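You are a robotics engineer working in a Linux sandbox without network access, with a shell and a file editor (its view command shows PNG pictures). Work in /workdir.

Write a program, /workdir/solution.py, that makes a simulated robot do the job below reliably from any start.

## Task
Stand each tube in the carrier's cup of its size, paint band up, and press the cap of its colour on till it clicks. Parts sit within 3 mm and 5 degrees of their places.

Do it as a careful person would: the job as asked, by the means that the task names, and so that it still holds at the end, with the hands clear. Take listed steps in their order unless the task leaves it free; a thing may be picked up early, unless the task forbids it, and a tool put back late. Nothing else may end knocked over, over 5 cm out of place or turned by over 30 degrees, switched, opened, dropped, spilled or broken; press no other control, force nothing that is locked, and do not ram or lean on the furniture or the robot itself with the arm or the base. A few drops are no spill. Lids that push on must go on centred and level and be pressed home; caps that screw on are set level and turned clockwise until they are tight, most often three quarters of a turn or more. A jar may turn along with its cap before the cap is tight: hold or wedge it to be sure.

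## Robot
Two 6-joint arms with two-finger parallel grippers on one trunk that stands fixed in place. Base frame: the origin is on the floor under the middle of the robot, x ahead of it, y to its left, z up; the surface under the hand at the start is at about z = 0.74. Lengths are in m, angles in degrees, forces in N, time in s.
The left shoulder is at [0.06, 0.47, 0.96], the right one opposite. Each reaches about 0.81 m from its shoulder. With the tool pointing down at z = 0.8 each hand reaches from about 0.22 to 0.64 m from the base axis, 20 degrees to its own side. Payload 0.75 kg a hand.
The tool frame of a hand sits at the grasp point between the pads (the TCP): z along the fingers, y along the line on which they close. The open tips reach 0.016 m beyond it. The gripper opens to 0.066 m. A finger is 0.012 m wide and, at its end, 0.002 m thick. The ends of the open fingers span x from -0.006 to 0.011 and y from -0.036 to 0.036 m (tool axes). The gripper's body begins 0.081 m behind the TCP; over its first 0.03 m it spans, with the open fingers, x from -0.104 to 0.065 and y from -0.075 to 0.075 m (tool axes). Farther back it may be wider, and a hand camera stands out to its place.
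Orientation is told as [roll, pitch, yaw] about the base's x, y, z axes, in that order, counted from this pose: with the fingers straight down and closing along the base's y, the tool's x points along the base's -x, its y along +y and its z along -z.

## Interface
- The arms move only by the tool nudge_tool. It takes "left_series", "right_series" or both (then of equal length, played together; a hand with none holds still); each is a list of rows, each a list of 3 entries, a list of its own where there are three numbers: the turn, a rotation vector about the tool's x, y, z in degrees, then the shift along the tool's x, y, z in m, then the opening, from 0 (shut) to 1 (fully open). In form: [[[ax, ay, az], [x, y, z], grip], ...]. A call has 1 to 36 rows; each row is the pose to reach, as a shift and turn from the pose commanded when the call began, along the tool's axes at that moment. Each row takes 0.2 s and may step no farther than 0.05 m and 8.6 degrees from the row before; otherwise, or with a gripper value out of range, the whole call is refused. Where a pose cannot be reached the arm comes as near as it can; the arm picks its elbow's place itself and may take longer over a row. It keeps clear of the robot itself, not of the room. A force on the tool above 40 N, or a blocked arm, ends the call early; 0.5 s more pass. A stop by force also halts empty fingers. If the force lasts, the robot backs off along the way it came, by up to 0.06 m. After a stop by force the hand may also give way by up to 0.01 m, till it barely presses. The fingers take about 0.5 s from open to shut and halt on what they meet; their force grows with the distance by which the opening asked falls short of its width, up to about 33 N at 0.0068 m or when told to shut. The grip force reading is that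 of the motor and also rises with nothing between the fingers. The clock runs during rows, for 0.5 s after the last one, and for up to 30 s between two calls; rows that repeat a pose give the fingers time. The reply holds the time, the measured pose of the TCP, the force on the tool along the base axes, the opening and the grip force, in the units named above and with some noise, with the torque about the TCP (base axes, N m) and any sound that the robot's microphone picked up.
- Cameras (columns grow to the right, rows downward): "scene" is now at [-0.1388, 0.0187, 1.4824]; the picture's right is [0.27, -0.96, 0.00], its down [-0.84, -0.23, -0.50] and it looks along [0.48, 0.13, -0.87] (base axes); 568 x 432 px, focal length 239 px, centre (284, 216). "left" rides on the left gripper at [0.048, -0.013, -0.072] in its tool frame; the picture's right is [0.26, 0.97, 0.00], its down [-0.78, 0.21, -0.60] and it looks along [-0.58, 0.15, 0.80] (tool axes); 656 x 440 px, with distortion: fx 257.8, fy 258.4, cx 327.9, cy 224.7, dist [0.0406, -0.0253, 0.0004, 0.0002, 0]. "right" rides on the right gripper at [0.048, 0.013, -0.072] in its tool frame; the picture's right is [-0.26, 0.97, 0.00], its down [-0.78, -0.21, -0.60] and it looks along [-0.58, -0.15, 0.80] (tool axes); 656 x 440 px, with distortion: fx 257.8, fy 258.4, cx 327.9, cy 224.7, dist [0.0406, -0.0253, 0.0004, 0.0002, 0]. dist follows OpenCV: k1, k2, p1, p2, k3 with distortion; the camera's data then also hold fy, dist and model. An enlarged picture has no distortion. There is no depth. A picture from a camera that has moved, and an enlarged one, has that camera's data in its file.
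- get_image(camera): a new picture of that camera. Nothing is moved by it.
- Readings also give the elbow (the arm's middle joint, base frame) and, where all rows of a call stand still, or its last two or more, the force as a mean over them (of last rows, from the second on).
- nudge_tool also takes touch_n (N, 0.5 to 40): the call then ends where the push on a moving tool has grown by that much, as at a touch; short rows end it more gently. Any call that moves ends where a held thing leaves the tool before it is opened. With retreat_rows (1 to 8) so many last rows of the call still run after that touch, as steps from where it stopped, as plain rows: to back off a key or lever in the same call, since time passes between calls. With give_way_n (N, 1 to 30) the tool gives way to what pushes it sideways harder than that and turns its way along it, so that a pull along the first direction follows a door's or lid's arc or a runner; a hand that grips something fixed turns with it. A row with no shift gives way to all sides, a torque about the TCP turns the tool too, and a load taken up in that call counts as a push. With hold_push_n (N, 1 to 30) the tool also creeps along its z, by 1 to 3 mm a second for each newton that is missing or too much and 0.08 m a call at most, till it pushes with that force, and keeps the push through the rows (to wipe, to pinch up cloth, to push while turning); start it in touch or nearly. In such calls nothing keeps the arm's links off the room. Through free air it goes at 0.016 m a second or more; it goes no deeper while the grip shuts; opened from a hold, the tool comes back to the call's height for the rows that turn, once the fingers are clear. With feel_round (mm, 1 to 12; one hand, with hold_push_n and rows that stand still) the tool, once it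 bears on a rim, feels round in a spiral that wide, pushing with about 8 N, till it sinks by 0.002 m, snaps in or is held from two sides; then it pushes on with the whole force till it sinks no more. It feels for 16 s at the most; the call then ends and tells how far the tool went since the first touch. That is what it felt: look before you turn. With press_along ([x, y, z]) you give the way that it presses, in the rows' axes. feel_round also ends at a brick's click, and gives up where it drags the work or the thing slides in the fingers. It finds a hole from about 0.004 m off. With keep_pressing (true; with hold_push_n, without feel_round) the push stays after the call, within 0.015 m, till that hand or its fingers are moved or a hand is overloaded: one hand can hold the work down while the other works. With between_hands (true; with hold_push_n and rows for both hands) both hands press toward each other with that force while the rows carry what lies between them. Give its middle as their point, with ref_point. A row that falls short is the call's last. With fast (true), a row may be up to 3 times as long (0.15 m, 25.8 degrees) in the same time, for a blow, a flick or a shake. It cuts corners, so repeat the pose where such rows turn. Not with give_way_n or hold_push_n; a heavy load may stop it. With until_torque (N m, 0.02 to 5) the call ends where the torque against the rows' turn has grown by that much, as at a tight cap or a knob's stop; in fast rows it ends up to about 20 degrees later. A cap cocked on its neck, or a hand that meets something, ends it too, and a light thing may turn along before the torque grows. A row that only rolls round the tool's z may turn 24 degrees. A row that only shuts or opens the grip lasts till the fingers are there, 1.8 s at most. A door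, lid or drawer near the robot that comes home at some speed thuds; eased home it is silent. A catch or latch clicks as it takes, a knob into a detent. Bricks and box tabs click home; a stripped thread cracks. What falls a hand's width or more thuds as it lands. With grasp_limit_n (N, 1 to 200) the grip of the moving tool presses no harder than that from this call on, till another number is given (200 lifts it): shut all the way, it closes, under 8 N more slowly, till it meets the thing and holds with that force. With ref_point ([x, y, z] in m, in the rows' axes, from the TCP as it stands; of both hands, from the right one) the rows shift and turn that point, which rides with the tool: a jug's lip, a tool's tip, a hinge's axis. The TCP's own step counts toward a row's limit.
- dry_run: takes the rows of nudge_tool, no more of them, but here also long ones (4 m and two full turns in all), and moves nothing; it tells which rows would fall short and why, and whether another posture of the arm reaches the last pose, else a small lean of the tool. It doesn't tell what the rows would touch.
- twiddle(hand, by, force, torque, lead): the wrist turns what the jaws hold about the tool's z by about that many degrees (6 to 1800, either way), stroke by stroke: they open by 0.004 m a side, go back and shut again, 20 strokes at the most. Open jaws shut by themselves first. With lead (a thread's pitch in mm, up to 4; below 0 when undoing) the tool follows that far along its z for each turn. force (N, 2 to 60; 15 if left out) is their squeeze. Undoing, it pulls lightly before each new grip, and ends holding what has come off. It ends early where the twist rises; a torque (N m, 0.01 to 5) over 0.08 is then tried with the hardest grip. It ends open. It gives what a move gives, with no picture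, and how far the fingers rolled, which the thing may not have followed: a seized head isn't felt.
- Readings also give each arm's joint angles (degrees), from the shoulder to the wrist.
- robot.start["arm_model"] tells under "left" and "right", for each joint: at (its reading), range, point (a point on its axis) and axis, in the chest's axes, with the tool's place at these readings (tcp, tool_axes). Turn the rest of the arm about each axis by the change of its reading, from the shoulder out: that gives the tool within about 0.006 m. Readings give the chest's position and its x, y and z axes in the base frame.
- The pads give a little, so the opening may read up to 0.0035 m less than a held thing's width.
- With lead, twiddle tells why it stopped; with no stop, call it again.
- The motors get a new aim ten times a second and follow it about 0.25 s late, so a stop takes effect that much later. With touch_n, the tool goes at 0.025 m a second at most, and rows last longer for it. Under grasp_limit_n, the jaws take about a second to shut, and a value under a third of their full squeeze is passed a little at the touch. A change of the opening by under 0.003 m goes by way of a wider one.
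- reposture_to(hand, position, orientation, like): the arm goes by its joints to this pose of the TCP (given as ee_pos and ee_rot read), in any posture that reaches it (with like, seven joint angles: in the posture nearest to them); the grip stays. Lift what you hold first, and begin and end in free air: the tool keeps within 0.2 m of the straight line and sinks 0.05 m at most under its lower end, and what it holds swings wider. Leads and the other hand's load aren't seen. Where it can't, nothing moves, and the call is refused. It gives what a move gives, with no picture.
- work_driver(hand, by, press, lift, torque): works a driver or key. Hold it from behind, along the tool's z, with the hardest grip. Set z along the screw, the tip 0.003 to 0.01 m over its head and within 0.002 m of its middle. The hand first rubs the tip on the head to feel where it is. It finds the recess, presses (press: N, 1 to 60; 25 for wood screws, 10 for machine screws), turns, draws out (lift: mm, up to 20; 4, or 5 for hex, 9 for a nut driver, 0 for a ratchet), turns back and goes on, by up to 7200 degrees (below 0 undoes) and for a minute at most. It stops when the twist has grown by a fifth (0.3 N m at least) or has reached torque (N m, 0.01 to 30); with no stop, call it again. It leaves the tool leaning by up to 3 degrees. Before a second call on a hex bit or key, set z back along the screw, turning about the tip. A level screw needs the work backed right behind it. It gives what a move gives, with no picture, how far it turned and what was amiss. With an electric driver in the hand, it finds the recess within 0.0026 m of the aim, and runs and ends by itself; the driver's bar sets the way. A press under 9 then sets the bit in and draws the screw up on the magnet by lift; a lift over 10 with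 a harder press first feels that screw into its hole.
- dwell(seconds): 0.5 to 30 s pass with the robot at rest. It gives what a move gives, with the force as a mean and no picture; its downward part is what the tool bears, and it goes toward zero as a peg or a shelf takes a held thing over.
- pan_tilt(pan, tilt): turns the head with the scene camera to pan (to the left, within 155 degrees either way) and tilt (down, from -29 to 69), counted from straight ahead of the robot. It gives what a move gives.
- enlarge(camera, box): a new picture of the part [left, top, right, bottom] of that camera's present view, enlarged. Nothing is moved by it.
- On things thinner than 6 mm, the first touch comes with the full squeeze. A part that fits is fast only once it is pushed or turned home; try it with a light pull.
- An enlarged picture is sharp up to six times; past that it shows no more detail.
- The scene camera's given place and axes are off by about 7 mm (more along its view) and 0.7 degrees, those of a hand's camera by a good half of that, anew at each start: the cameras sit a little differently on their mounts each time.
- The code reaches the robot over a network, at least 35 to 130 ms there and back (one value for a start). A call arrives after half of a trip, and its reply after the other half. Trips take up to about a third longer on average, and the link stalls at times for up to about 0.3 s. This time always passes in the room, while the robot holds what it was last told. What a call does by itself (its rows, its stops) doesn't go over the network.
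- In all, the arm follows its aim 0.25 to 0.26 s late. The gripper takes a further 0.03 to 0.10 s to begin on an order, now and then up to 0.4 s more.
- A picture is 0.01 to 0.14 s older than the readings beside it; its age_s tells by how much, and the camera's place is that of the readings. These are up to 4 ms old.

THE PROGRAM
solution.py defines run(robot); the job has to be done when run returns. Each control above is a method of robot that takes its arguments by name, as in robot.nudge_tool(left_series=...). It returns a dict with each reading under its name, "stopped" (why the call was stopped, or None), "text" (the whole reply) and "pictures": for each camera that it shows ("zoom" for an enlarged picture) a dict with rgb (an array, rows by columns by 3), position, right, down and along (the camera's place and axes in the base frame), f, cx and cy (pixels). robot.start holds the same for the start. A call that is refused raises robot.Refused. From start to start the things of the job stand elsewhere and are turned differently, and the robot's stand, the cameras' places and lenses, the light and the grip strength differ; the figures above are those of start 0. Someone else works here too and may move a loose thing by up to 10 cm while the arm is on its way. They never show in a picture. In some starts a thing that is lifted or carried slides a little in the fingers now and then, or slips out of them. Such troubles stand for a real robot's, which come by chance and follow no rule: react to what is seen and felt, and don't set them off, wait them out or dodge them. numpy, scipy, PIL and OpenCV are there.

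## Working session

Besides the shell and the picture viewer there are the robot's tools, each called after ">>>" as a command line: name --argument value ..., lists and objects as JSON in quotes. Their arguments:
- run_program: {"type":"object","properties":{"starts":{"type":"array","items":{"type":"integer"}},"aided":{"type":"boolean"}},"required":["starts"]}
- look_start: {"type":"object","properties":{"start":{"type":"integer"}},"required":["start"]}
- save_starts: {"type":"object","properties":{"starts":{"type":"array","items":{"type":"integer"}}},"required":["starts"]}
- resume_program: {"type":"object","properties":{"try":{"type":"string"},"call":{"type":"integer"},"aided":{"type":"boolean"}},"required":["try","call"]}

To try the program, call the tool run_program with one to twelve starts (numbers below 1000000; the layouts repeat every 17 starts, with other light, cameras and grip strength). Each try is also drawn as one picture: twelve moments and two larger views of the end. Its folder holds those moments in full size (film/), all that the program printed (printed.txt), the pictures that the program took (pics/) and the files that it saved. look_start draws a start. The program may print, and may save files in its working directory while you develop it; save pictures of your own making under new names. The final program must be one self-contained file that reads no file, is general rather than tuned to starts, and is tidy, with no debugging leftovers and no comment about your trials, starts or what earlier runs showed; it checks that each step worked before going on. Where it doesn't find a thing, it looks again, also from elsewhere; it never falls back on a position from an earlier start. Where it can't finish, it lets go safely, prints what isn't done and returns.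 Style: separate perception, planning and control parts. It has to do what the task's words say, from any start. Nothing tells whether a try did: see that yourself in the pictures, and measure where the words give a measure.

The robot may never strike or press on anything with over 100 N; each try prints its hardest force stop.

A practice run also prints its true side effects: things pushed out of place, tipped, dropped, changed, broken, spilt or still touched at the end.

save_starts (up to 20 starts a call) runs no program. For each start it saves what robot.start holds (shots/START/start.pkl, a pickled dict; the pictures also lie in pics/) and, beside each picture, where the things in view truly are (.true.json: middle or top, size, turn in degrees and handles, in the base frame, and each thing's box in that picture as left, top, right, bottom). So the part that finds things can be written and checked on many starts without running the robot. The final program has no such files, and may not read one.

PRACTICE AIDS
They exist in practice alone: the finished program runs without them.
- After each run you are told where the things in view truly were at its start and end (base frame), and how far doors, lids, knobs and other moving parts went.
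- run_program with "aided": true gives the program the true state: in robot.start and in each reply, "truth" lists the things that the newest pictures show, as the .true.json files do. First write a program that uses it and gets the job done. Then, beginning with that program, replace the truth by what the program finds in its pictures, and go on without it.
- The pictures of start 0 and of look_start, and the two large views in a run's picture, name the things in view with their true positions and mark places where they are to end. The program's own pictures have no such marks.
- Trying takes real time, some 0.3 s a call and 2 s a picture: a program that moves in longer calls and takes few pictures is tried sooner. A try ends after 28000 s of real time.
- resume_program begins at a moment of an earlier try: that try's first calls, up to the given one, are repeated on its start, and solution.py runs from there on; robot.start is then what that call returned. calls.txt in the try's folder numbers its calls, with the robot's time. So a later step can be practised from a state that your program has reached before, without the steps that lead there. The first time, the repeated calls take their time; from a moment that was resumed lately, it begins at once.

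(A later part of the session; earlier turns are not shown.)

```bash
cd /workdir/dev; cat src/e_plan.py
```

```text
# --------------------------------------------------------------------------
# Planning
# --------------------------------------------------------------------------

Stance = namedtuple("Stance", "cost side grip q")
NO_STANCE = Stance(np.inf, None, None, None)


def cheapest(options):
    return min(options, key=lambda option: option.cost, default=NO_STANCE)


def possible(stance, deed):
    if stance.cost == np.inf:
        raise Setback("there is no way to " + deed)
    return stance


def dearer(stance, extra):
    return stance._replace(cost=stance.cost + extra)


def grip_pose(slant, height, depth):
    """A part's pose in the tool frame.

    The fingers are slanted from its axis, meet it so high above its middle,
    and hold it so far beyond the tool's centre point.
    """
    axes = tool_axes(0, slant).T
    return pose_of((PAD_X, 0, depth) - height * axes[:, 2], axes)


def rests_upright(part, grip):
    """Whether the hand would clear the table with the part standing on it."""
    return isinstance(part, Cap) and -grip[2, 2] > np.cos(62 * DEG)


def opening_for(part):
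    return min(2 * part.radius + 0.02, FULL_OPENING)


class Planner:
    """Chooses grips, postures and paths; postures are true joint angles."""

    LIFT = 0.06
    EASY, DETOUR = 8, 5
    LEAST_GAP = 0.004
    TRAVEL_GAP = 0.03
    DECK = np.r_[0.185 - 100, 0, TABLE, UP, 0.095, 100]
    ROOM = np.array([[0.0, -0.75, TABLE], [0.83, 0.75, 1.4]])

    def __init__(self, belief, carrier):
        self.belief, self.chains, self.carrier = belief, belief.chains, carrier
        self.unlucky = {side: np.zeros((0, 6)) for side in SIDES}

    # Single postures

    def obstacles(self, layout, without=()):
        kept = {part: pose for part, pose in layout.items()
                if part not in without and self.belief.parent.get(part) not in SIDES}
        return solids(kept, self.belief.fixtures + [self.DECK])

    def margin(self, side, q):
        return self.chains[side].margin(q - self.belief.errors[side][0])

    def strain(self, side, q):
        """How awkward a posture is: near a stop, straight, or like one that failed."""
        margin, wrist, elbow = self.margin(side, q) / DEG, abs(q[4]) / DEG, q[2] / DEG
        if margin < 2 or wrist < 10 or elbow < 22:
            return np.inf
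        return (max(0, 12 - margin) ** 2 / 50 + max(0, 28 - wrist) ** 2 / 120
                + max(0, 70 - elbow) ** 2 / 700 + 0.25 * abs(q[3]) + 0.05 * abs(q[5])
                + np.sum(np.exp(-(length(self.unlucky[side] - q) / (25 * DEG)) ** 2)))

    def avoid(self, side):
        self.unlucky[side] = np.vstack([self.unlucky[side], self.belief.true_joints(side)])

    def follow(self, side, q, tool):
        """The posture for a tool pose near a given one, if there is such."""
        near = [posture + np.round((q - posture) / (2 * np.pi)) * 2 * np.pi
                for posture in self.chains[side].postures(tool)]
        best = min(near, key=lambda posture: length(posture - q), default=None)
        if best is None or self.margin(side, best) < 0 or np.max(np.abs(best - q)) > 45 * DEG:
            return None
        return best

    def gap(self, side, q, opening, obstacles):
        fingers, body = self.chains[side].balls(q, opening)
        above_table = min(np.min(body[:, 2] - body[:, 3]),
                          np.min(fingers[:, 2] - fingers[:, 3]) + 0.02) - TABLE
        return min(obstacles.gap(np.vstack([fingers, body])), above_table)

    def stance(self, side, part, grip, pose, obstacles, way_out=UP):
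        """The best posture that has the part at a pose and can draw back."""
        tool, options = pose @ inverse(grip), []
        for q in self.chains[side].postures(tool):
            roll = abs(q[3] - self.belief.joints[side][3])
            cost = self.strain(side, q) + 0.12 * roll * self.dangles(side)
            back = self.follow(side, q, shifted(tool, self.LIFT * way_out)) if cost < np.inf else None
            if back is None:
                continue
            gap = min(self.gap(side, posture, opening_for(part), obstacles)
                      for posture in (q, (q + back) / 2, back))
            if gap > self.LEAST_GAP:
                cost += 0.3 * min(self.strain(side, back), 5) + 4 * max(0, 1 - gap / 0.025) ** 2
                options.append(Stance(cost, side, grip, q))
        return cheapest(options)

    def best_stance(self, side, part, grip, pose, obstacles):
        """The best stance among the ways round the part's axis."""
        if abs(pose[2, 2]) > 0.7:
            spins = [(0, angle) for angle in np.arange(0, 360, 10) * DEG]
        else:
            down = np.arctan2(-pose[2, 1], -pose[2, 0]) - np.arctan2(grip[2, 1], grip[2, 0])
            spins = [((roll / 12) ** 2, down + roll * DEG) for roll in range(-30, 31, 10)]
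        return cheapest(dearer(self.stance(side, part, grip, spun(pose, angle), obstacles), extra)
                        for extra, angle in spins)

    # Moving a part

    def grips(self, part, pose=pose_of(UP), height=0.01):
        """The grips worth trying for a part that lies at a pose, with their costs."""
        if isinstance(part, Tube):
            depth = max(0.002, TABLE + 0.02 - pose[2, 3])
            return [(abs(slant - 72) / 15, grip_pose(slant * DEG, height, depth))
                    for slant in (58, 65, 72, 80, 90)]
        lean = lean_of(pose) / DEG
        slants = ((0, 15, 30, 40, 48, 55) if lean < 45 else
                  (45, 55, 70, 90) if lean < 135 else (138, 144, 150))
        return [(abs(slant - 30) / 30, grip_pose(slant * DEG, 0.002 * np.sign(90 - slant), 0.009))
                for slant in slants]

    def odd_grips(self, part, pose):
        """Grips that only serve to fetch a part from an awkward place."""
        if isinstance(part, Tube):
            depth, heights = max(0.002, TABLE + 0.02 - pose[2, 3]), (-0.04, -0.02, 0, 0.02, 0.04)
        else:
            depth, heights = 0.009, (0,)
        return [(50 * abs(height) + abs(slant - 90) / 30, grip_pose(way * slant * DEG, height, depth))
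                for slant in (35, 45, 60, 75, 90, 105, 120, 135, 145)
                for way in (1, -1) for height in heights]

    def placing(self, side, part, grip, layout):
        without = (part, part.mate) if isinstance(part, Cap) else (part,)
        return self.best_stance(side, part, grip, part.home(layout), self.obstacles(layout, without))

    def best_placing(self, part, layout, sides=SIDES, **grip_options):
        return cheapest(dearer(self.placing(side, part, grip, layout), extra) for side in sides
                        for extra, grip in self.grips(part, **grip_options))

    def pushing(self, cap, layout):
        """A stance with the shut fingertips just over a cap that sits on its tube."""
        options = []
        for side, slant in itertools.product(SIDES, np.array([0, 15, 30, 45, 60]) * DEG):
            grip = grip_pose(slant, cap.half + 0.003 + 0.0085 * np.sin(slant), 0.016)
            options.append(dearer(self.placing(side, cap, grip, layout), 3 * slant))
        return cheapest(options)

    def picking(self, part, layout, grips, onward, least=0):
        """The best stance for picking a part, given what each grip costs later on."""
        obstacles, best = self.obstacles(layout, (part,)), NO_STANCE
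        stances = [dearer(self.best_stance(side, part, grip, layout[part], obstacles), extra)
                   for side in SIDES for extra, grip in grips]
        for stance in sorted(stances, key=lambda stance: stance.cost):
            if stance.cost + least < best.cost:
                best = cheapest([best, dearer(stance, onward(stance.side, stance.grip).cost)])
        return best

    def direct_picking(self, part, layout):
        return self.picking(part, layout, self.grips(part, layout[part]),
                            lambda side, grip: self.placing(side, part, grip, layout))

    def best_picking(self, part, layout):
        best, onward = self.direct_picking(part, layout), self.passing_on(part, layout)
        if best.cost > self.EASY:
            grips = self.grips(part, layout[part], height=-0.006)
            best = cheapest([best, self.picking(part, layout, grips, onward, self.DETOUR)])
        if best.cost == np.inf:
            best = self.picking(part, layout, self.odd_grips(part, layout[part]), onward, 2 * self.DETOUR)
        return best

    def passing_on(self, part, layout):
        """A function from a hand and its grip to the stance that passes the part on.

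        A tube goes to the other hand, which grips it higher up.  Otherwise
        the part goes to a place on the table where it can be gripped anew.
        """
        obstacles = self.obstacles(layout, (part,))

        @functools.lru_cache(None)
        def rests(upright):
            return self.rests(part, obstacles, upright)

        @functools.lru_cache(None)
        def from_rest(upright, index):
            return self.direct_picking(part, {**layout, part: rests(upright)[index]}).cost

        def onward(side, grip):
            height = inverse(grip)[2, 3] + 0.04
            if isinstance(part, Tube) and height < part.half - 0.012:
                taking = self.best_placing(part, layout, [OTHER[side]], height=height)
                if taking.cost < np.inf:
                    return dearer(taking, self.DETOUR)
            upright = rests_upright(part, grip)
            stances = [self.best_stance(side, part, grip, rest, obstacles) for rest in rests(upright)]
            return cheapest(dearer(stance, self.DETOUR + from_rest(upright, index))
                            for index, stance in enumerate(stances) if stance.cost < self.EASY)

        return onward

    def rests(self, part, obstacles, upright):
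        """Poses in which a part can rest at the roomiest places of the table."""
        spots = [np.array([x, y, TABLE]) for x in np.arange(0.28, 0.61, 0.08)
                 for y in np.arange(-0.32, 0.33, 0.08)]
        rooms = [obstacles.gap(np.r_[spot, part.half][None]) for spot in spots]
        ranks = np.argsort([0.3 * length(spot[:2] - (0.42, 0)) - min(room, 0.1)
                            for spot, room in zip(spots, rooms)])
        spots = [spots[i] for i in ranks if rooms[i] > 0.045]
        if upright:
            return [pose_of(spot + part.half * UP) for spot in spots[:6]]
        height = max(part.radius, 0.017) if isinstance(part, Tube) else part.radius
        return [lying(spot + height * UP, heading) for spot in spots[:6]
                for heading in np.arange(0, 360, 45) * DEG]

    def resting(self, side, part):
        """A stance that puts a held part down on the table, or as near to it as can be."""
        obstacles, grip = self.obstacles(self.belief.layout()), self.belief.local[part]
        return cheapest(
            dearer(self.best_stance(side, part, grip, shifted(rest, rise * UP), obstacles), 1000 * rise)
            for rest in self.rests(part, obstacles, rests_upright(part, grip))
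            for rise in (0, 0.01, 0.025))

    def order(self, caps):
        """The order in which finished tubes are least in the way of the rest."""
        layout, row = self.belief.layout(), list(self.carrier.cups)

        def neighbours(cap, others):
            return frozenset(other for other in others
                             if abs(row.index(other.colour) - row.index(cap.colour)) == 1)

        @functools.lru_cache(None)
        def cost_of(cap, done):
            later = dict(layout)
            for finished in done | {cap}:
                for part in (finished.mate, finished):
                    later[part] = part.home(later)
            return sum(min(self.best_placing(part, later).cost, 100) for part in (cap.mate, cap))

        return min(itertools.permutations(caps), key=lambda order: sum(
            cost_of(cap, neighbours(cap, order[:i])) for i, cap in enumerate(order)))

    def meeting(self, tube, giver, grip):
        """Stances for the giving and the taking hand, with the tube upright."""
        obstacles, options = self.obstacles(self.belief.layout()), []
        for x, turn, spread in itertools.product((0.36, 0.44), (-20, 0, 20), (50, 65, 80)):
            stances = []
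            for side, hold in ((giver, self.belief.local[tube]), (OTHER[giver], grip)):
                heading = rotation(0, 0, (turn - self.chains[side].sign * spread) * DEG)
                fingers = inverse(hold)[:3, 2]
                pose = spun(pose_of((x, 0, 1.0), heading), -np.arctan2(fingers[1], fingers[0]))
                way_out = -pose[:3, :3] @ fingers
                stances.append(self.stance(side, tube, hold, pose, obstacles, way_out))
            options.append((sum(stance.cost for stance in stances) + (80 - spread) / 30, stances))
        cost, stances = min(options, key=lambda option: option[0])
        if cost == np.inf:
            raise Setback("the hands can't meet to pass the %s" % tube.name)
        return stances

    # Looking and travelling

    def viewpoint(self, side, target, bearing, rise, distance, roll):
        """The postures that show a target in the free part of the hand's picture."""
        sight = tool_axes(bearing, np.pi / 2 - rise)[:, 2]
        axes = rotation(*sight * roll) @ tool_axes(bearing, np.pi / 2 - rise - 16 * DEG)
        eye = target - distance * sight
        tool = pose_of(eye - axes @ self.chains[side].camera[:3, 3], axes)
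        return eye, [q for q in self.chains[side].postures(tool) if self.strain(side, q) < np.inf]

    def bearing(self, side, target):
        return np.arctan2(*(target - self.chains[side].shoulder)[1::-1])

    def calibration_postures(self, side, target):
        """A few very different postures from which the hand sees the target."""
        obstacles, postures = self.obstacles(self.belief.layout()), []
        for turn, rise, roll in ((0, 70, 0), (0, 65, 70), (35, 35, 0), (-35, 35, 0), (0, 65, -70)):
            for distance in (0.27, 0.31, 0.36, 0.42):
                _, options = self.viewpoint(side, target, self.bearing(side, target) + turn * DEG,
                                            rise * DEG, distance, roll * DEG)
                options = [q for q in options if self.gap(side, q, FULL_OPENING, obstacles) > 0.055]
                if options:
                    postures.append(min(options, key=lambda q: self.strain(side, q)))
                    break
        return postures

    def overlooking(self, side, target):
        """A posture from which the hand looks steeply down on the target, if any."""
        obstacles = self.obstacles(self.belief.layout())
        for rise, distance, turn in itertools.product((70, 55, 42), (0.32, 0.38, 0.45), (0, 30, -30)):
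            _, options = self.viewpoint(side, target, self.bearing(side, target) + turn * DEG,
                                        rise * DEG, distance, 0)
            for q in sorted(options, key=lambda q: self.strain(side, q)):
                high = self.chains[side].pose(q)[2, 3] > TABLE + 0.19
                if high and self.gap(side, q, FULL_OPENING, obstacles) > 0.055:
                    return q
        return None

    def waiting(self, part, stance):
        """A posture above a stance, with the part clear of any tube that stands."""
        tool, home = self.chains[stance.side].pose(stance.q), part.home(self.belief.layout())
        tops = [pose[2, 3] + other.half for other, pose in self.belief.layout().items()
                if self.belief.parent[other] in self.belief.parts]
        least = part.depth + 0.035
        highest = max([top + 0.015 - (home[2, 3] - part.half) for top in tops] + [least])
        posture = stance.q
        for rise in np.linspace(0, highest, 7):
            above = self.follow(stance.side, posture, shifted(tool, rise * UP))
            if above is None or np.max(np.abs(above - posture)) > 25 * DEG:
                if rise <= least:
                    raise Setback("the %s arm can't wait above the %s" % (stance.side, part.mate.name))
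                break
            posture = above
        return posture

    def watching(self, side, points, worker):
        """A posture that shows the points from across the working hand's way."""
        other, target = OTHER[side], points.mean(axis=0)
        obstacles = self.obstacles(self.belief.layout())
        standing = self.obstacles(self.belief.layout(), (self.carrier,))
        at_work = np.vstack(self.chains[other].balls(worker, FULL_OPENING))
        swept = np.vstack([at_work, at_work + (0, 0, 0.04, 0), self.belief.arm_balls(other)])
        across = self.chains[other].pose(worker)[:3, 1]
        options = []
        for turn, rise, distance, roll in itertools.product(
                np.arange(-90, 91, 15), (25, 38, 50), (0.24, 0.3, 0.38, 0.46), (0, -50, 50)):
            bearing = self.bearing(side, target) + turn * DEG
            eye, postures = self.viewpoint(side, target, bearing, rise * DEG, distance, roll * DEG)
            if postures:
                blocked = balls_hide(at_work, eye, points) | standing.hide(eye, points, 0.004)
                cost = (10 * blocked.mean() + 6 * distance + abs(rise - 35) / 30
                        + 2 * (1 - abs(across[:2] @ (np.cos(bearing), np.sin(bearing)))))
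                options += [Stance(cost + 0.5 * self.strain(side, q), side, None, q) for q in postures]
        for option in sorted(options, key=lambda option: option.cost):
            balls = np.vstack(self.chains[side].balls(option.q, FULL_OPENING))
            if min(self.gap(side, option.q, FULL_OPENING, obstacles), ball_gap(balls, swept)) > 0.04:
                return option.q
        return None

    def dangles(self, side):
        """Whether the hand's load hangs so far below the grip that it must stay upright."""
        held = self.belief.held_by(side)
        return held is not None and inverse(self.belief.local[held])[2, 3] > 0.025

    def parked(self, side):
        chain = self.chains[side]
        place = chain.shoulder + (0.24, 0.08 * chain.sign, 0.06)
        posture = chain.postures(pose_of(place, tool_axes(self.bearing(side, place), 0)))[0]
        if self.dangles(side):
            axis = self.belief.local[self.belief.held_by(side)][:3, 2]
            posture[4] -= np.clip(np.arctan2(-axis[0], -axis[2]), 0, np.pi / 2)
        return posture

    def travel_gap(self, side):
        """A function that tells how much room a posture leaves the arm and its load."""
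        belief, chain = self.belief, self.chains[side]
        obstacles, other = self.obstacles(belief.layout()), belief.arm_balls(OTHER[side])
        held, foreign = belief.held_by(side), belief.held_by(OTHER[side])
        load = carry_balls(belief.local[held], held.balls()) if held else np.zeros((0, 4))
        if foreign:
            other = np.vstack([other, carry_balls(belief.pose(foreign), foreign.balls())])

        def gap(q):
            tool = chain.pose(q)
            balls = np.vstack(chain.balls(q, belief.openings[side]) + (carry_balls(tool, load),))
            walls = min(np.min(tool[:3, 3] - self.ROOM[0]), np.min(self.ROOM[1] - tool[:3, 3]))
            return min(obstacles.gap(balls), ball_gap(balls, other), walls,
                       np.min(balls[:, 2] - balls[:, 3]) - TABLE)

        return gap

    def route(self, side, goal):
        """Postures to pass through, in straight lines of the joints, to the goal."""
        chain, start, gap = self.chains[side], self.belief.true_joints(side), self.travel_gap(side)
        ends = [(chain.pose(q)[:3, 3], gap(q) - 0.003) for q in (start, goal)]

        def needed(q):
            place = chain.pose(q)[:3, 3]
            return min([self.TRAVEL_GAP] + [room + 0.1 * length(place - end) for end, room in ends])

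        def clear(path):
            for a, b in zip(path, path[1:]):
                count = int(np.max(np.abs(b - a)) / (3 * DEG)) + 2
                if any(gap(q) < needed(q) for q in np.linspace(a, b, count)):
                    return False
            return True

        def raised(q, rise):
            above = self.follow(side, q, shifted(chain.pose(q), rise * UP)) if rise else None
            return [] if above is None else [above]

        def paths():
            rises = sorted(itertools.product((0, 0.05, 0.1, 0.15), repeat=2), key=sum)
            legs = [([start] + raised(start, first), raised(goal, last) + [goal])
                    for first, last in rises]
            for head, tail in legs:
                yield head + tail
            random = np.random.default_rng(0)
            for head, tail in 20 * legs:
                detour = random.normal((0, -0.35, 0, 0, 0, 0), (0.25, 0.2, 0.25, 0.4, 0.4, 0.4))
                detour = np.clip((start + goal) / 2 + detour, chain.low + 0.1, chain.high - 0.1)
                yield head + [detour] + tail

        for path in filter(clear, paths()):
            return path[1:]
        raise Setback("there is no free way for the %s arm" % side)
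```

```bash
cd /workdir/dev; cat src/f_control.py src/g_skills.py
```

```text
# --------------------------------------------------------------------------
# Control
# --------------------------------------------------------------------------

class Rig:
    """The link to the robot; it passes readings on to the arms and counts clicks."""

    def __init__(self, robot, belief):
        self.robot, self.at_rest, self.clicks = robot, True, 0
        self.arms = {side: Arm(self, belief, side) for side in SIDES}
        self.read(robot.start)

    def read(self, reply):
        for arm in self.arms.values():
            arm.read(reply)

    def call(self, name, **arguments):
        try:
            reply = getattr(self.robot, name)(**arguments)
        except self.robot.Refused as refusal:
            raise Setback("%s was refused: %s" % (name, refusal)) from refusal
        self.clicks += any(word in str(reply.get("heard")) for word in ("snap", "click"))
        return reply

    def move(self, name, **arguments):
        reply = self.call(name, **arguments)
        self.at_rest = False
        self.read(reply)
        return reply

    def come_to_rest(self):
        if not self.at_rest:
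            self.move("dwell", seconds=0.8)
            self.at_rest = True

    def picture(self, camera, box=None):
        if box is None:
            return self.call("get_image", camera=camera)["pictures"][camera]
        return self.call("enlarge", camera=camera, box=box)["pictures"]["zoom"]


class Arm:
    """Drives one arm.  A joint sags under gravity and sticks within a band
    of its aim, so the aim is set that far ahead; what is left over is learnt
    from step to step, for each way that the joint turns.
    """

    SAG = np.array([0, 0.166, 0.16, 0.48, 0.48, 0]) * DEG
    STICK = np.array([0.28, 0.10, 0.22, 0.12, 0.12, 0.2]) * DEG
    STICK_PER_TORQUE = np.array([0, 0.083, 0.035, 0, 0, 0]) * DEG
    NEGLIGIBLE = np.array([0.06, 0.08, 0.1, 0.2, 0.15, 0.3]) * DEG
    RUN_UP = np.array([0.8, 1.0, 1.2, 1.2, 1.2, 1.2]) * DEG
    LONGEST_STRIDE = 24 * DEG

    def __init__(self, rig, belief, side):
        self.rig, self.belief, self.side = rig, belief, side
        self.chain = belief.chains[side]
        self.q, self.aim, self.width = None, None, FULL_OPENING
        self.trims, self.opening, self.stopped = np.zeros((2, 6)), 1.0, False

    def read(self, reply):
        """The joint angles, refined by the finer reading of the tool's pose."""
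        q = np.delete(reply[self.side + "_joint angles"], 2) * DEG
        tool = self.chain.pose(q)
        weights = np.array([10, 10, 10, 1, 1, 1.0])
        rows = weights[:, None] * (adjoint(inverse(tool)) @ self.chain.jacobian(q))
        miss = weights * to_twist(inverse(tool) @ read_pose(reply, self.side))
        self.q = q + np.linalg.solve(rows.T @ rows + np.eye(6), rows.T @ miss)
        self.width = reply[self.side + "_gripper_width"]
        self.belief.take_reading(self.side, self.q, self.width)

    def send(self, aim):
        """Aim the joints; close to the other hand, only the tool can be aimed."""
        aim = np.clip(aim, self.chain.low + 0.2 * DEG, self.chain.high - 0.2 * DEG)
        tool = self.chain.pose(aim)
        angles = Rotation.from_matrix(tool[:3, :3] @ FINGERS_DOWN).as_euler("xyz", degrees=True)
        try:
            reply = self.rig.move("reposture_to", hand=self.side, position=tool[:3, 3].tolist(),
                                  orientation=angles.tolist(),
                                  like=np.insert(aim / DEG, 2, 0.0).tolist())
        except Setback:
            start = self.resting_aim() if self.aim is None else self.aim
            count = min(int(np.max(np.abs(aim - start)) / (1.5 * DEG)) + 2, 36)
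            back = inverse(self.chain.pose(start))
            reply = self.nudge([to_twist(back @ self.chain.pose(q))
                                for q in np.linspace(start, aim, count + 1)[1:]])
        self.aim = aim
        self.check(reply)

    def nudge(self, twists, **options):
        series = [[(twist[3:] / DEG).tolist(), twist[:3].tolist(), self.opening] for twist in twists]
        return self.rig.move("nudge_tool", **{self.side + "_series": series}, **options)

    def check(self, reply):
        self.stopped = bool(reply["stopped"])
        if self.stopped:
            self.aim = None
            raise Setback("the %s arm was stopped: %s" % (self.side, reply["stopped"]))

    def play(self, q):
        """The middle and the half width of the band in which the joints stick."""
        torques = self.belief.torques(self.side, q)
        return -self.SAG * torques, self.STICK + self.STICK_PER_TORQUE * np.abs(torques)

    def step(self, posture, settle=False):
        """One move toward a true posture; joints that are there are left in their band."""
        goal = posture - self.belief.joint_error(self.side, posture)
        change = goal - self.q
        way = (change > 0).astype(int), np.arange(6)
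        sag, band = self.play(goal)
        urge = np.minimum(np.abs(change) / self.NEGLIGIBLE, 1)
        self.send(goal + sag + urge * band * np.sign(change)
                  + urge * self.trims[way] + (1 - urge) * self.trims.mean(axis=0))
        if settle:
            self.rig.come_to_rest()
        if length(change) > 15 * DEG:
            self.trims *= 0.5
        else:
            telling = settle | (np.abs(change) > self.RUN_UP / 2)
            self.trims[way] += 0.6 * telling * (goal - self.q)
            self.trims = np.clip(self.trims, -0.8 * DEG, 0.8 * DEG)

    def run_up(self, start, posture):
        """Come to a posture with all joints well under way, so that they stick alike each time."""
        change = posture - start
        self.step(posture - np.copysign(np.maximum(np.abs(change), self.RUN_UP), change))
        self.step(posture, settle=True)

    def go_on(self, change):
        """Go on the way of the run-up, with the aim just as far ahead."""
        self.send(self.aim + change)

    def travel(self, path):
        start = self.belief.true_joints(self.side)
        for goal in path:
            count = int(np.max(np.abs(goal - start)) / self.LONGEST_STRIDE) + 1
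            for posture in np.linspace(start, goal, count + 1)[1:]:
                self.step(posture)
            start = goal

    def resting_aim(self):
        return self.q + self.play(self.q)[0]

    def relax(self):
        """Stop pushing: aim at where the arm is."""
        self.send(self.resting_aim())

    def set_fingers(self, width):
        self.opening = float(np.clip(width / FULL_OPENING, 0, 1))
        self.check(self.nudge(np.zeros((3, 6))))

    def press_down(self, force):
        down = -UP @ self.belief.pose(self.side)[:3, :3]
        self.nudge(np.zeros((8, 6)), hold_push_n=force, press_along=down.tolist())
        self.aim = None


# --------------------------------------------------------------------------
# Control: moves guided by sight
# --------------------------------------------------------------------------

class Skills:
    """Picking a part, passing it on, fitting it and letting it go."""

    SLIDE = spreads(0.5, 0.05, 0.5, 0.1, 0.8, 0.1)
    GRASP = spreads(1.5, 0.3, 1.5, 0.6, 2, 0.6)
    PLAY = spreads(0.5, 0.5, 0.3, 0.7, 0.7, 0)
    SNUG = spreads(0.2, 0.2, 0.7, 0.5, 0.5, 0)
    RUN_UP = 0.02
    HOVER_GAPS = (0.01, 0.004) + (0.003,) * 7
    ALIGNED = {Tube: 0.0009, Cap: 0.0005}
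    TRIES = 4

    def __init__(self, rig, eyes, planner):
        self.rig, self.eyes, self.planner = rig, eyes, planner
        self.arms, self.belief, self.clicked = rig.arms, eyes.belief, set()

    # Moving

    def travel(self, side, posture):
        self.arms[side].travel(self.planner.route(side, posture))
        self.allow_slide(side, 4)

    def park(self, side):
        posture = self.planner.parked(side)
        if np.max(np.abs(posture - self.belief.true_joints(side))) > 6 * DEG:
            self.travel(side, posture)

    def posture_for(self, side, tool, near):
        posture = self.planner.follow(side, near, tool)
        if posture is None:
            raise Setback("the %s arm can't reach there" % side)
        return posture

    def bring(self, side, tool):
        self.arms[side].step(self.posture_for(side, tool, self.belief.true_joints(side)))

    def shift(self, side, way):
        """Draw the hand along a straight way, as far as the arm reaches."""
        start, count = self.belief.pose(side), int(length(way) / 0.031) + 1
        for share in np.arange(1, count + 1) / count:
            posture = self.planner.follow(side, self.belief.true_joints(side),
                                          shifted(start, share * way))
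            if posture is not None:
                self.arms[side].step(posture)

    def posture_with(self, side, part, goal):
        """The nearest posture that has the held part at a pose."""
        tool = turned_like(goal, self.belief.pose(part)) @ inverse(self.belief.local[part])
        return self.posture_for(side, tool, self.belief.true_joints(side))

    def steer(self, side, part, goal):
        self.arms[side].step(self.posture_with(side, part, goal))

    def allow_slide(self, side, scale=1):
        held = self.belief.held_by(side)
        if held:
            self.belief.doubt(held, scale ** 2 * self.SLIDE)

    def overlook(self, side, target):
        """Take a hand to where it looks down on the target; false if it can't."""
        self.park(OTHER[side])
        posture = self.planner.overlooking(side, target)
        if posture is not None:
            self.travel(side, posture)
        return posture is not None

    def inspect(self, part):
        """Look at a part from close by, with the nearer hand."""
        place = self.belief.pose(part)[:3, 3]
        side = "left" if place[1] > 0 else "right"
        if self.overlook(side, place):
            self.eyes.look(side, self.belief.parts)

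    # Gripping

    def holds(self, side, part):
        return -0.005 < self.arms[side].width - 2 * part.radius < 0.002

    def check_hold(self, side, part):
        if not self.holds(side, part):
            raise Setback("the %s hand doesn't hold the %s" % (side, part.name))

    def approach(self, part, stance, way_out):
        """Come into a stance against the way out, looking as the hand nears."""
        side, hand = stance.side, self.belief.chains[stance.side].pose(stance.q)

        def tool(distance):
            pose = turned_like(self.belief.pose(part), hand @ stance.grip)
            return shifted(pose @ inverse(stance.grip), distance * way_out)

        self.travel(side, self.posture_for(side, tool(Planner.LIFT), stance.q))
        for distance in (0.038, 0.014, 0):
            self.eyes.observe(side, [part])
            if self.belief.pose(part)[:3, 2] @ (hand @ stance.grip)[:3, 2] < 0:
                raise Setback("the %s lies the other way round" % part.name)
            self.bring(side, tool(distance))

    def grasp(self, part, stance, way_out):
        """Shut the fingers on a part, which then rides centred between them."""
        side = stance.side
        self.arms[side].set_fingers(opening_for(part))
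        self.approach(part, stance, way_out)
        self.arms[side].set_fingers(0)
        self.check_hold(side, part)
        hand = self.belief.pose(side)
        local = inverse(hand) @ self.belief.pose(part)
        local = righted(local, unit(local[:3, 2] * (1, 0, 1)))
        local[1, 3] = 0
        self.belief.hang(part, side, hand @ local, self.GRASP)

    def look_at_load(self, side, part):
        self.check_hold(side, part)
        self.allow_slide(side, 2)
        self.eyes.observe(side, [part])

    def pick(self, part, stance):
        self.park(OTHER[stance.side])
        try:
            self.grasp(part, stance, UP)
        except Setback:
            if part in self.eyes.missed:
                Survey(self.eyes, stance.side).search(part)
            raise
        self.shift(stance.side, Planner.LIFT * UP)
        self.look_at_load(stance.side, part)

    def hand_over(self, giver, tube, grip):
        taker = OTHER[giver]
        giving, taking = self.planner.meeting(tube, giver, grip)
        self.park(taker)
        self.travel(giver, giving.q)
        self.look_at_load(giver, tube)
        self.grasp(tube, taking, -self.belief.chains[taker].pose(taking.q)[:3, 2])
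        self.arms[giver].set_fingers(opening_for(tube))
        self.shift(giver, -Planner.LIFT * self.belief.pose(giver)[:3, 2])
        self.look_at_load(taker, tube)

    def set_down(self, part, stance):
        side = stance.side
        tool = self.belief.chains[side].pose(stance.q)
        rest = tool @ stance.grip
        self.park(OTHER[side])
        self.travel(side, self.posture_for(side, shifted(tool, Planner.LIFT * UP), stance.q))
        for height in (0.03, 0.008, 0.001):
            self.check_hold(side, part)
            self.eyes.look(side, [part])
            self.steer(side, part, shifted(rest, height * UP))
        self.let_go(side, part, None, rest, spreads(3, 3, 2, 0.5, 0.5, 2))

    def let_go(self, side, part, parent, pose, covariance):
        """Open, draw back and see that the part has stayed."""
        self.arms[side].set_fingers(opening_for(part))
        self.belief.hang(part, parent, pose, covariance)
        self.shift(side, Planner.LIFT * UP)
        self.eyes.observe(side, [part], ["scene"], box_around(pose[:3, 3], 0.07))

    def back_off(self, side):
        """After a setback: stop pushing, see what the hand holds and draw it clear."""
        arm, held = self.arms[side], self.belief.held_by(side)
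        if arm.stopped:
            arm.relax()
        if held:
            arm.set_fingers(0)
            if not self.holds(side, held):
                self.belief.forget(held)
        if not self.belief.held_by(side) and arm.opening == 0:
            arm.set_fingers(min(arm.width + 0.02, FULL_OPENING))
        if self.planner.travel_gap(side)(self.belief.true_joints(side)) < 0.015:
            hand = self.belief.pose(side)
            self.shift(side, Planner.LIFT * (-hand[:3, 2] if hand[2, 3] > TABLE + 0.22 else UP))

    # Fitting a tube into its cup or a cap onto its tube

    def over_mouth(self, part, gap):
        """The part's pose with its lower end so far above its mate's mouth."""
        return part.home(self.belief.layout()) @ pose_of((part.depth + gap) * UP)

    def offset(self, part):
        """How far the part's lower end is beside the mouth, and above it."""
        end = carry(inverse(self.over_mouth(part, 0)) @ self.belief.pose(part), -part.half * UP)
        return length(end[:2]), end[2] + part.half

    def mouth(self, part):
        return carry(self.over_mouth(part, 0), -part.half * UP)

    def take_places(self, part, stance):
        """Carry the part high over its home and call the other hand to watch.

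        Returns a function that looks at the part and its mate from all sides.
        """
        side, other = stance.side, OTHER[stance.side]
        self.park(other)
        self.travel(side, self.planner.waiting(part, stance))
        around = np.array([part.radius + 0.005, part.radius + 0.005, 0.02])
        post = self.planner.watching(other, box_around(self.mouth(part), around), stance.q)
        if post is not None:
            self.travel(other, post)
        helpers = ["scene"] if post is None else [other, "scene"]

        def watch(slide=1):
            self.check_hold(side, part)
            self.allow_slide(side, slide)
            focus = box_around(self.mouth(part), np.array([0.04, 0.04, 0.085]))
            self.eyes.observe(side, [part.mate, part], helpers, focus)

        return watch

    def hover(self, side, part, watch):
        """Come down, again and again, until the part hangs true just over the mouth."""
        def aligned(scale):
            beside, above = self.offset(part)
            return beside < scale * self.ALIGNED[type(part)] and above < 0.006

        for attempt, gap in enumerate(self.HOVER_GAPS):
            self.arms[side].run_up(*(self.posture_with(side, part, self.over_mouth(part, height))
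                                     for height in (gap + self.RUN_UP, gap)))
            if attempt == 0 or aligned(1 + attempt / 10):
                watch()
                if aligned(1.2 + attempt / 10):
                    return True
        return False

    def sink(self, side, part, gap):
        """Lower the part along its mate's axis, with no correction sideways."""
        axis = self.belief.pose(part.mate)[:3, 2]
        arm, start, drop = self.arms[side], self.belief.pose(side), self.offset(part)[1] - gap
        origin, count = self.belief.true_joints(side), int(abs(drop) / 0.012) + 1
        before = origin
        for share in np.arange(1, count + 1) / count:
            posture = self.posture_for(side, shifted(start, -share * drop * axis), origin)
            arm.go_on(posture - before)
            before = posture

    def enter(self, side, part, watch):
        """Lower the part into or over its mate; false if it doesn't follow."""
        for _ in range(2):
            self.sink(side, part, -0.006)
            watch(slide=3)
            beside, above = self.offset(part)
            if beside > 0.0025 or above > 0:
                return False
            if above < -0.003:
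                self.sink(side, part, 0.002 - part.depth)
                watch(slide=3)
                break
        return self.offset(part)[1] < 0.007 - part.depth

    def mate(self, part, stance):
        side, watch = stance.side, self.take_places(part, stance)
        watch()
        clicks = self.rig.clicks
        for gap in np.arange(self.offset(part)[1] - 0.025, 0.04, -0.025):
            self.steer(side, part, self.over_mouth(part, gap))
        for _ in range(self.TRIES):
            if self.hover(side, part, watch) and self.enter(side, part, watch):
                return
            if self.rig.clicks > clicks:
                return
            self.shift(side, (0.02 - self.offset(part)[1]) * UP)
            watch(slide=3)
        raise Setback("the %s won't go home" % part.name)

    def stand(self, tube, stance):
        self.mate(tube, stance)
        self.let_go(stance.side, tube, tube.mate, tube.home(self.belief.layout()), self.PLAY)

    def press(self, side, cap, forces, clicks):
        """Press ever harder until a click has been heard since the count given."""
        for force in forces:
            if self.rig.clicks == clicks:
                self.arms[side].press_down(force)
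        if self.rig.clicks > clicks:
            self.clicked.add(cap)
        self.arms[side].relax()
        self.belief.doubt(cap.mate, self.PLAY)

    def press_on(self, cap, stance):
        clicks = self.rig.clicks
        self.clicked.discard(cap)
        self.mate(cap, stance)
        self.eyes.either_way.discard(cap)
        self.press(stance.side, cap, (12, 16, 20), clicks)
        self.let_go(stance.side, cap, cap.mate, cap.home(self.belief.layout()), self.SNUG)

    def push_home(self, cap, stance):
        """Press with the shut fingertips on a cap that sits on its tube."""
        side = stance.side
        self.park(OTHER[side])
        self.arms[side].set_fingers(0)
        self.approach(cap, stance, UP)
        self.press(side, cap, (10, 18, 26, 30), self.rig.clicks)
        self.belief.hang(cap, cap.mate, cap.home(self.belief.layout()), self.SNUG)
        self.shift(side, Planner.LIFT * UP)
        if cap not in self.clicked:
            raise Setback("the %s didn't click" % cap.name)
```

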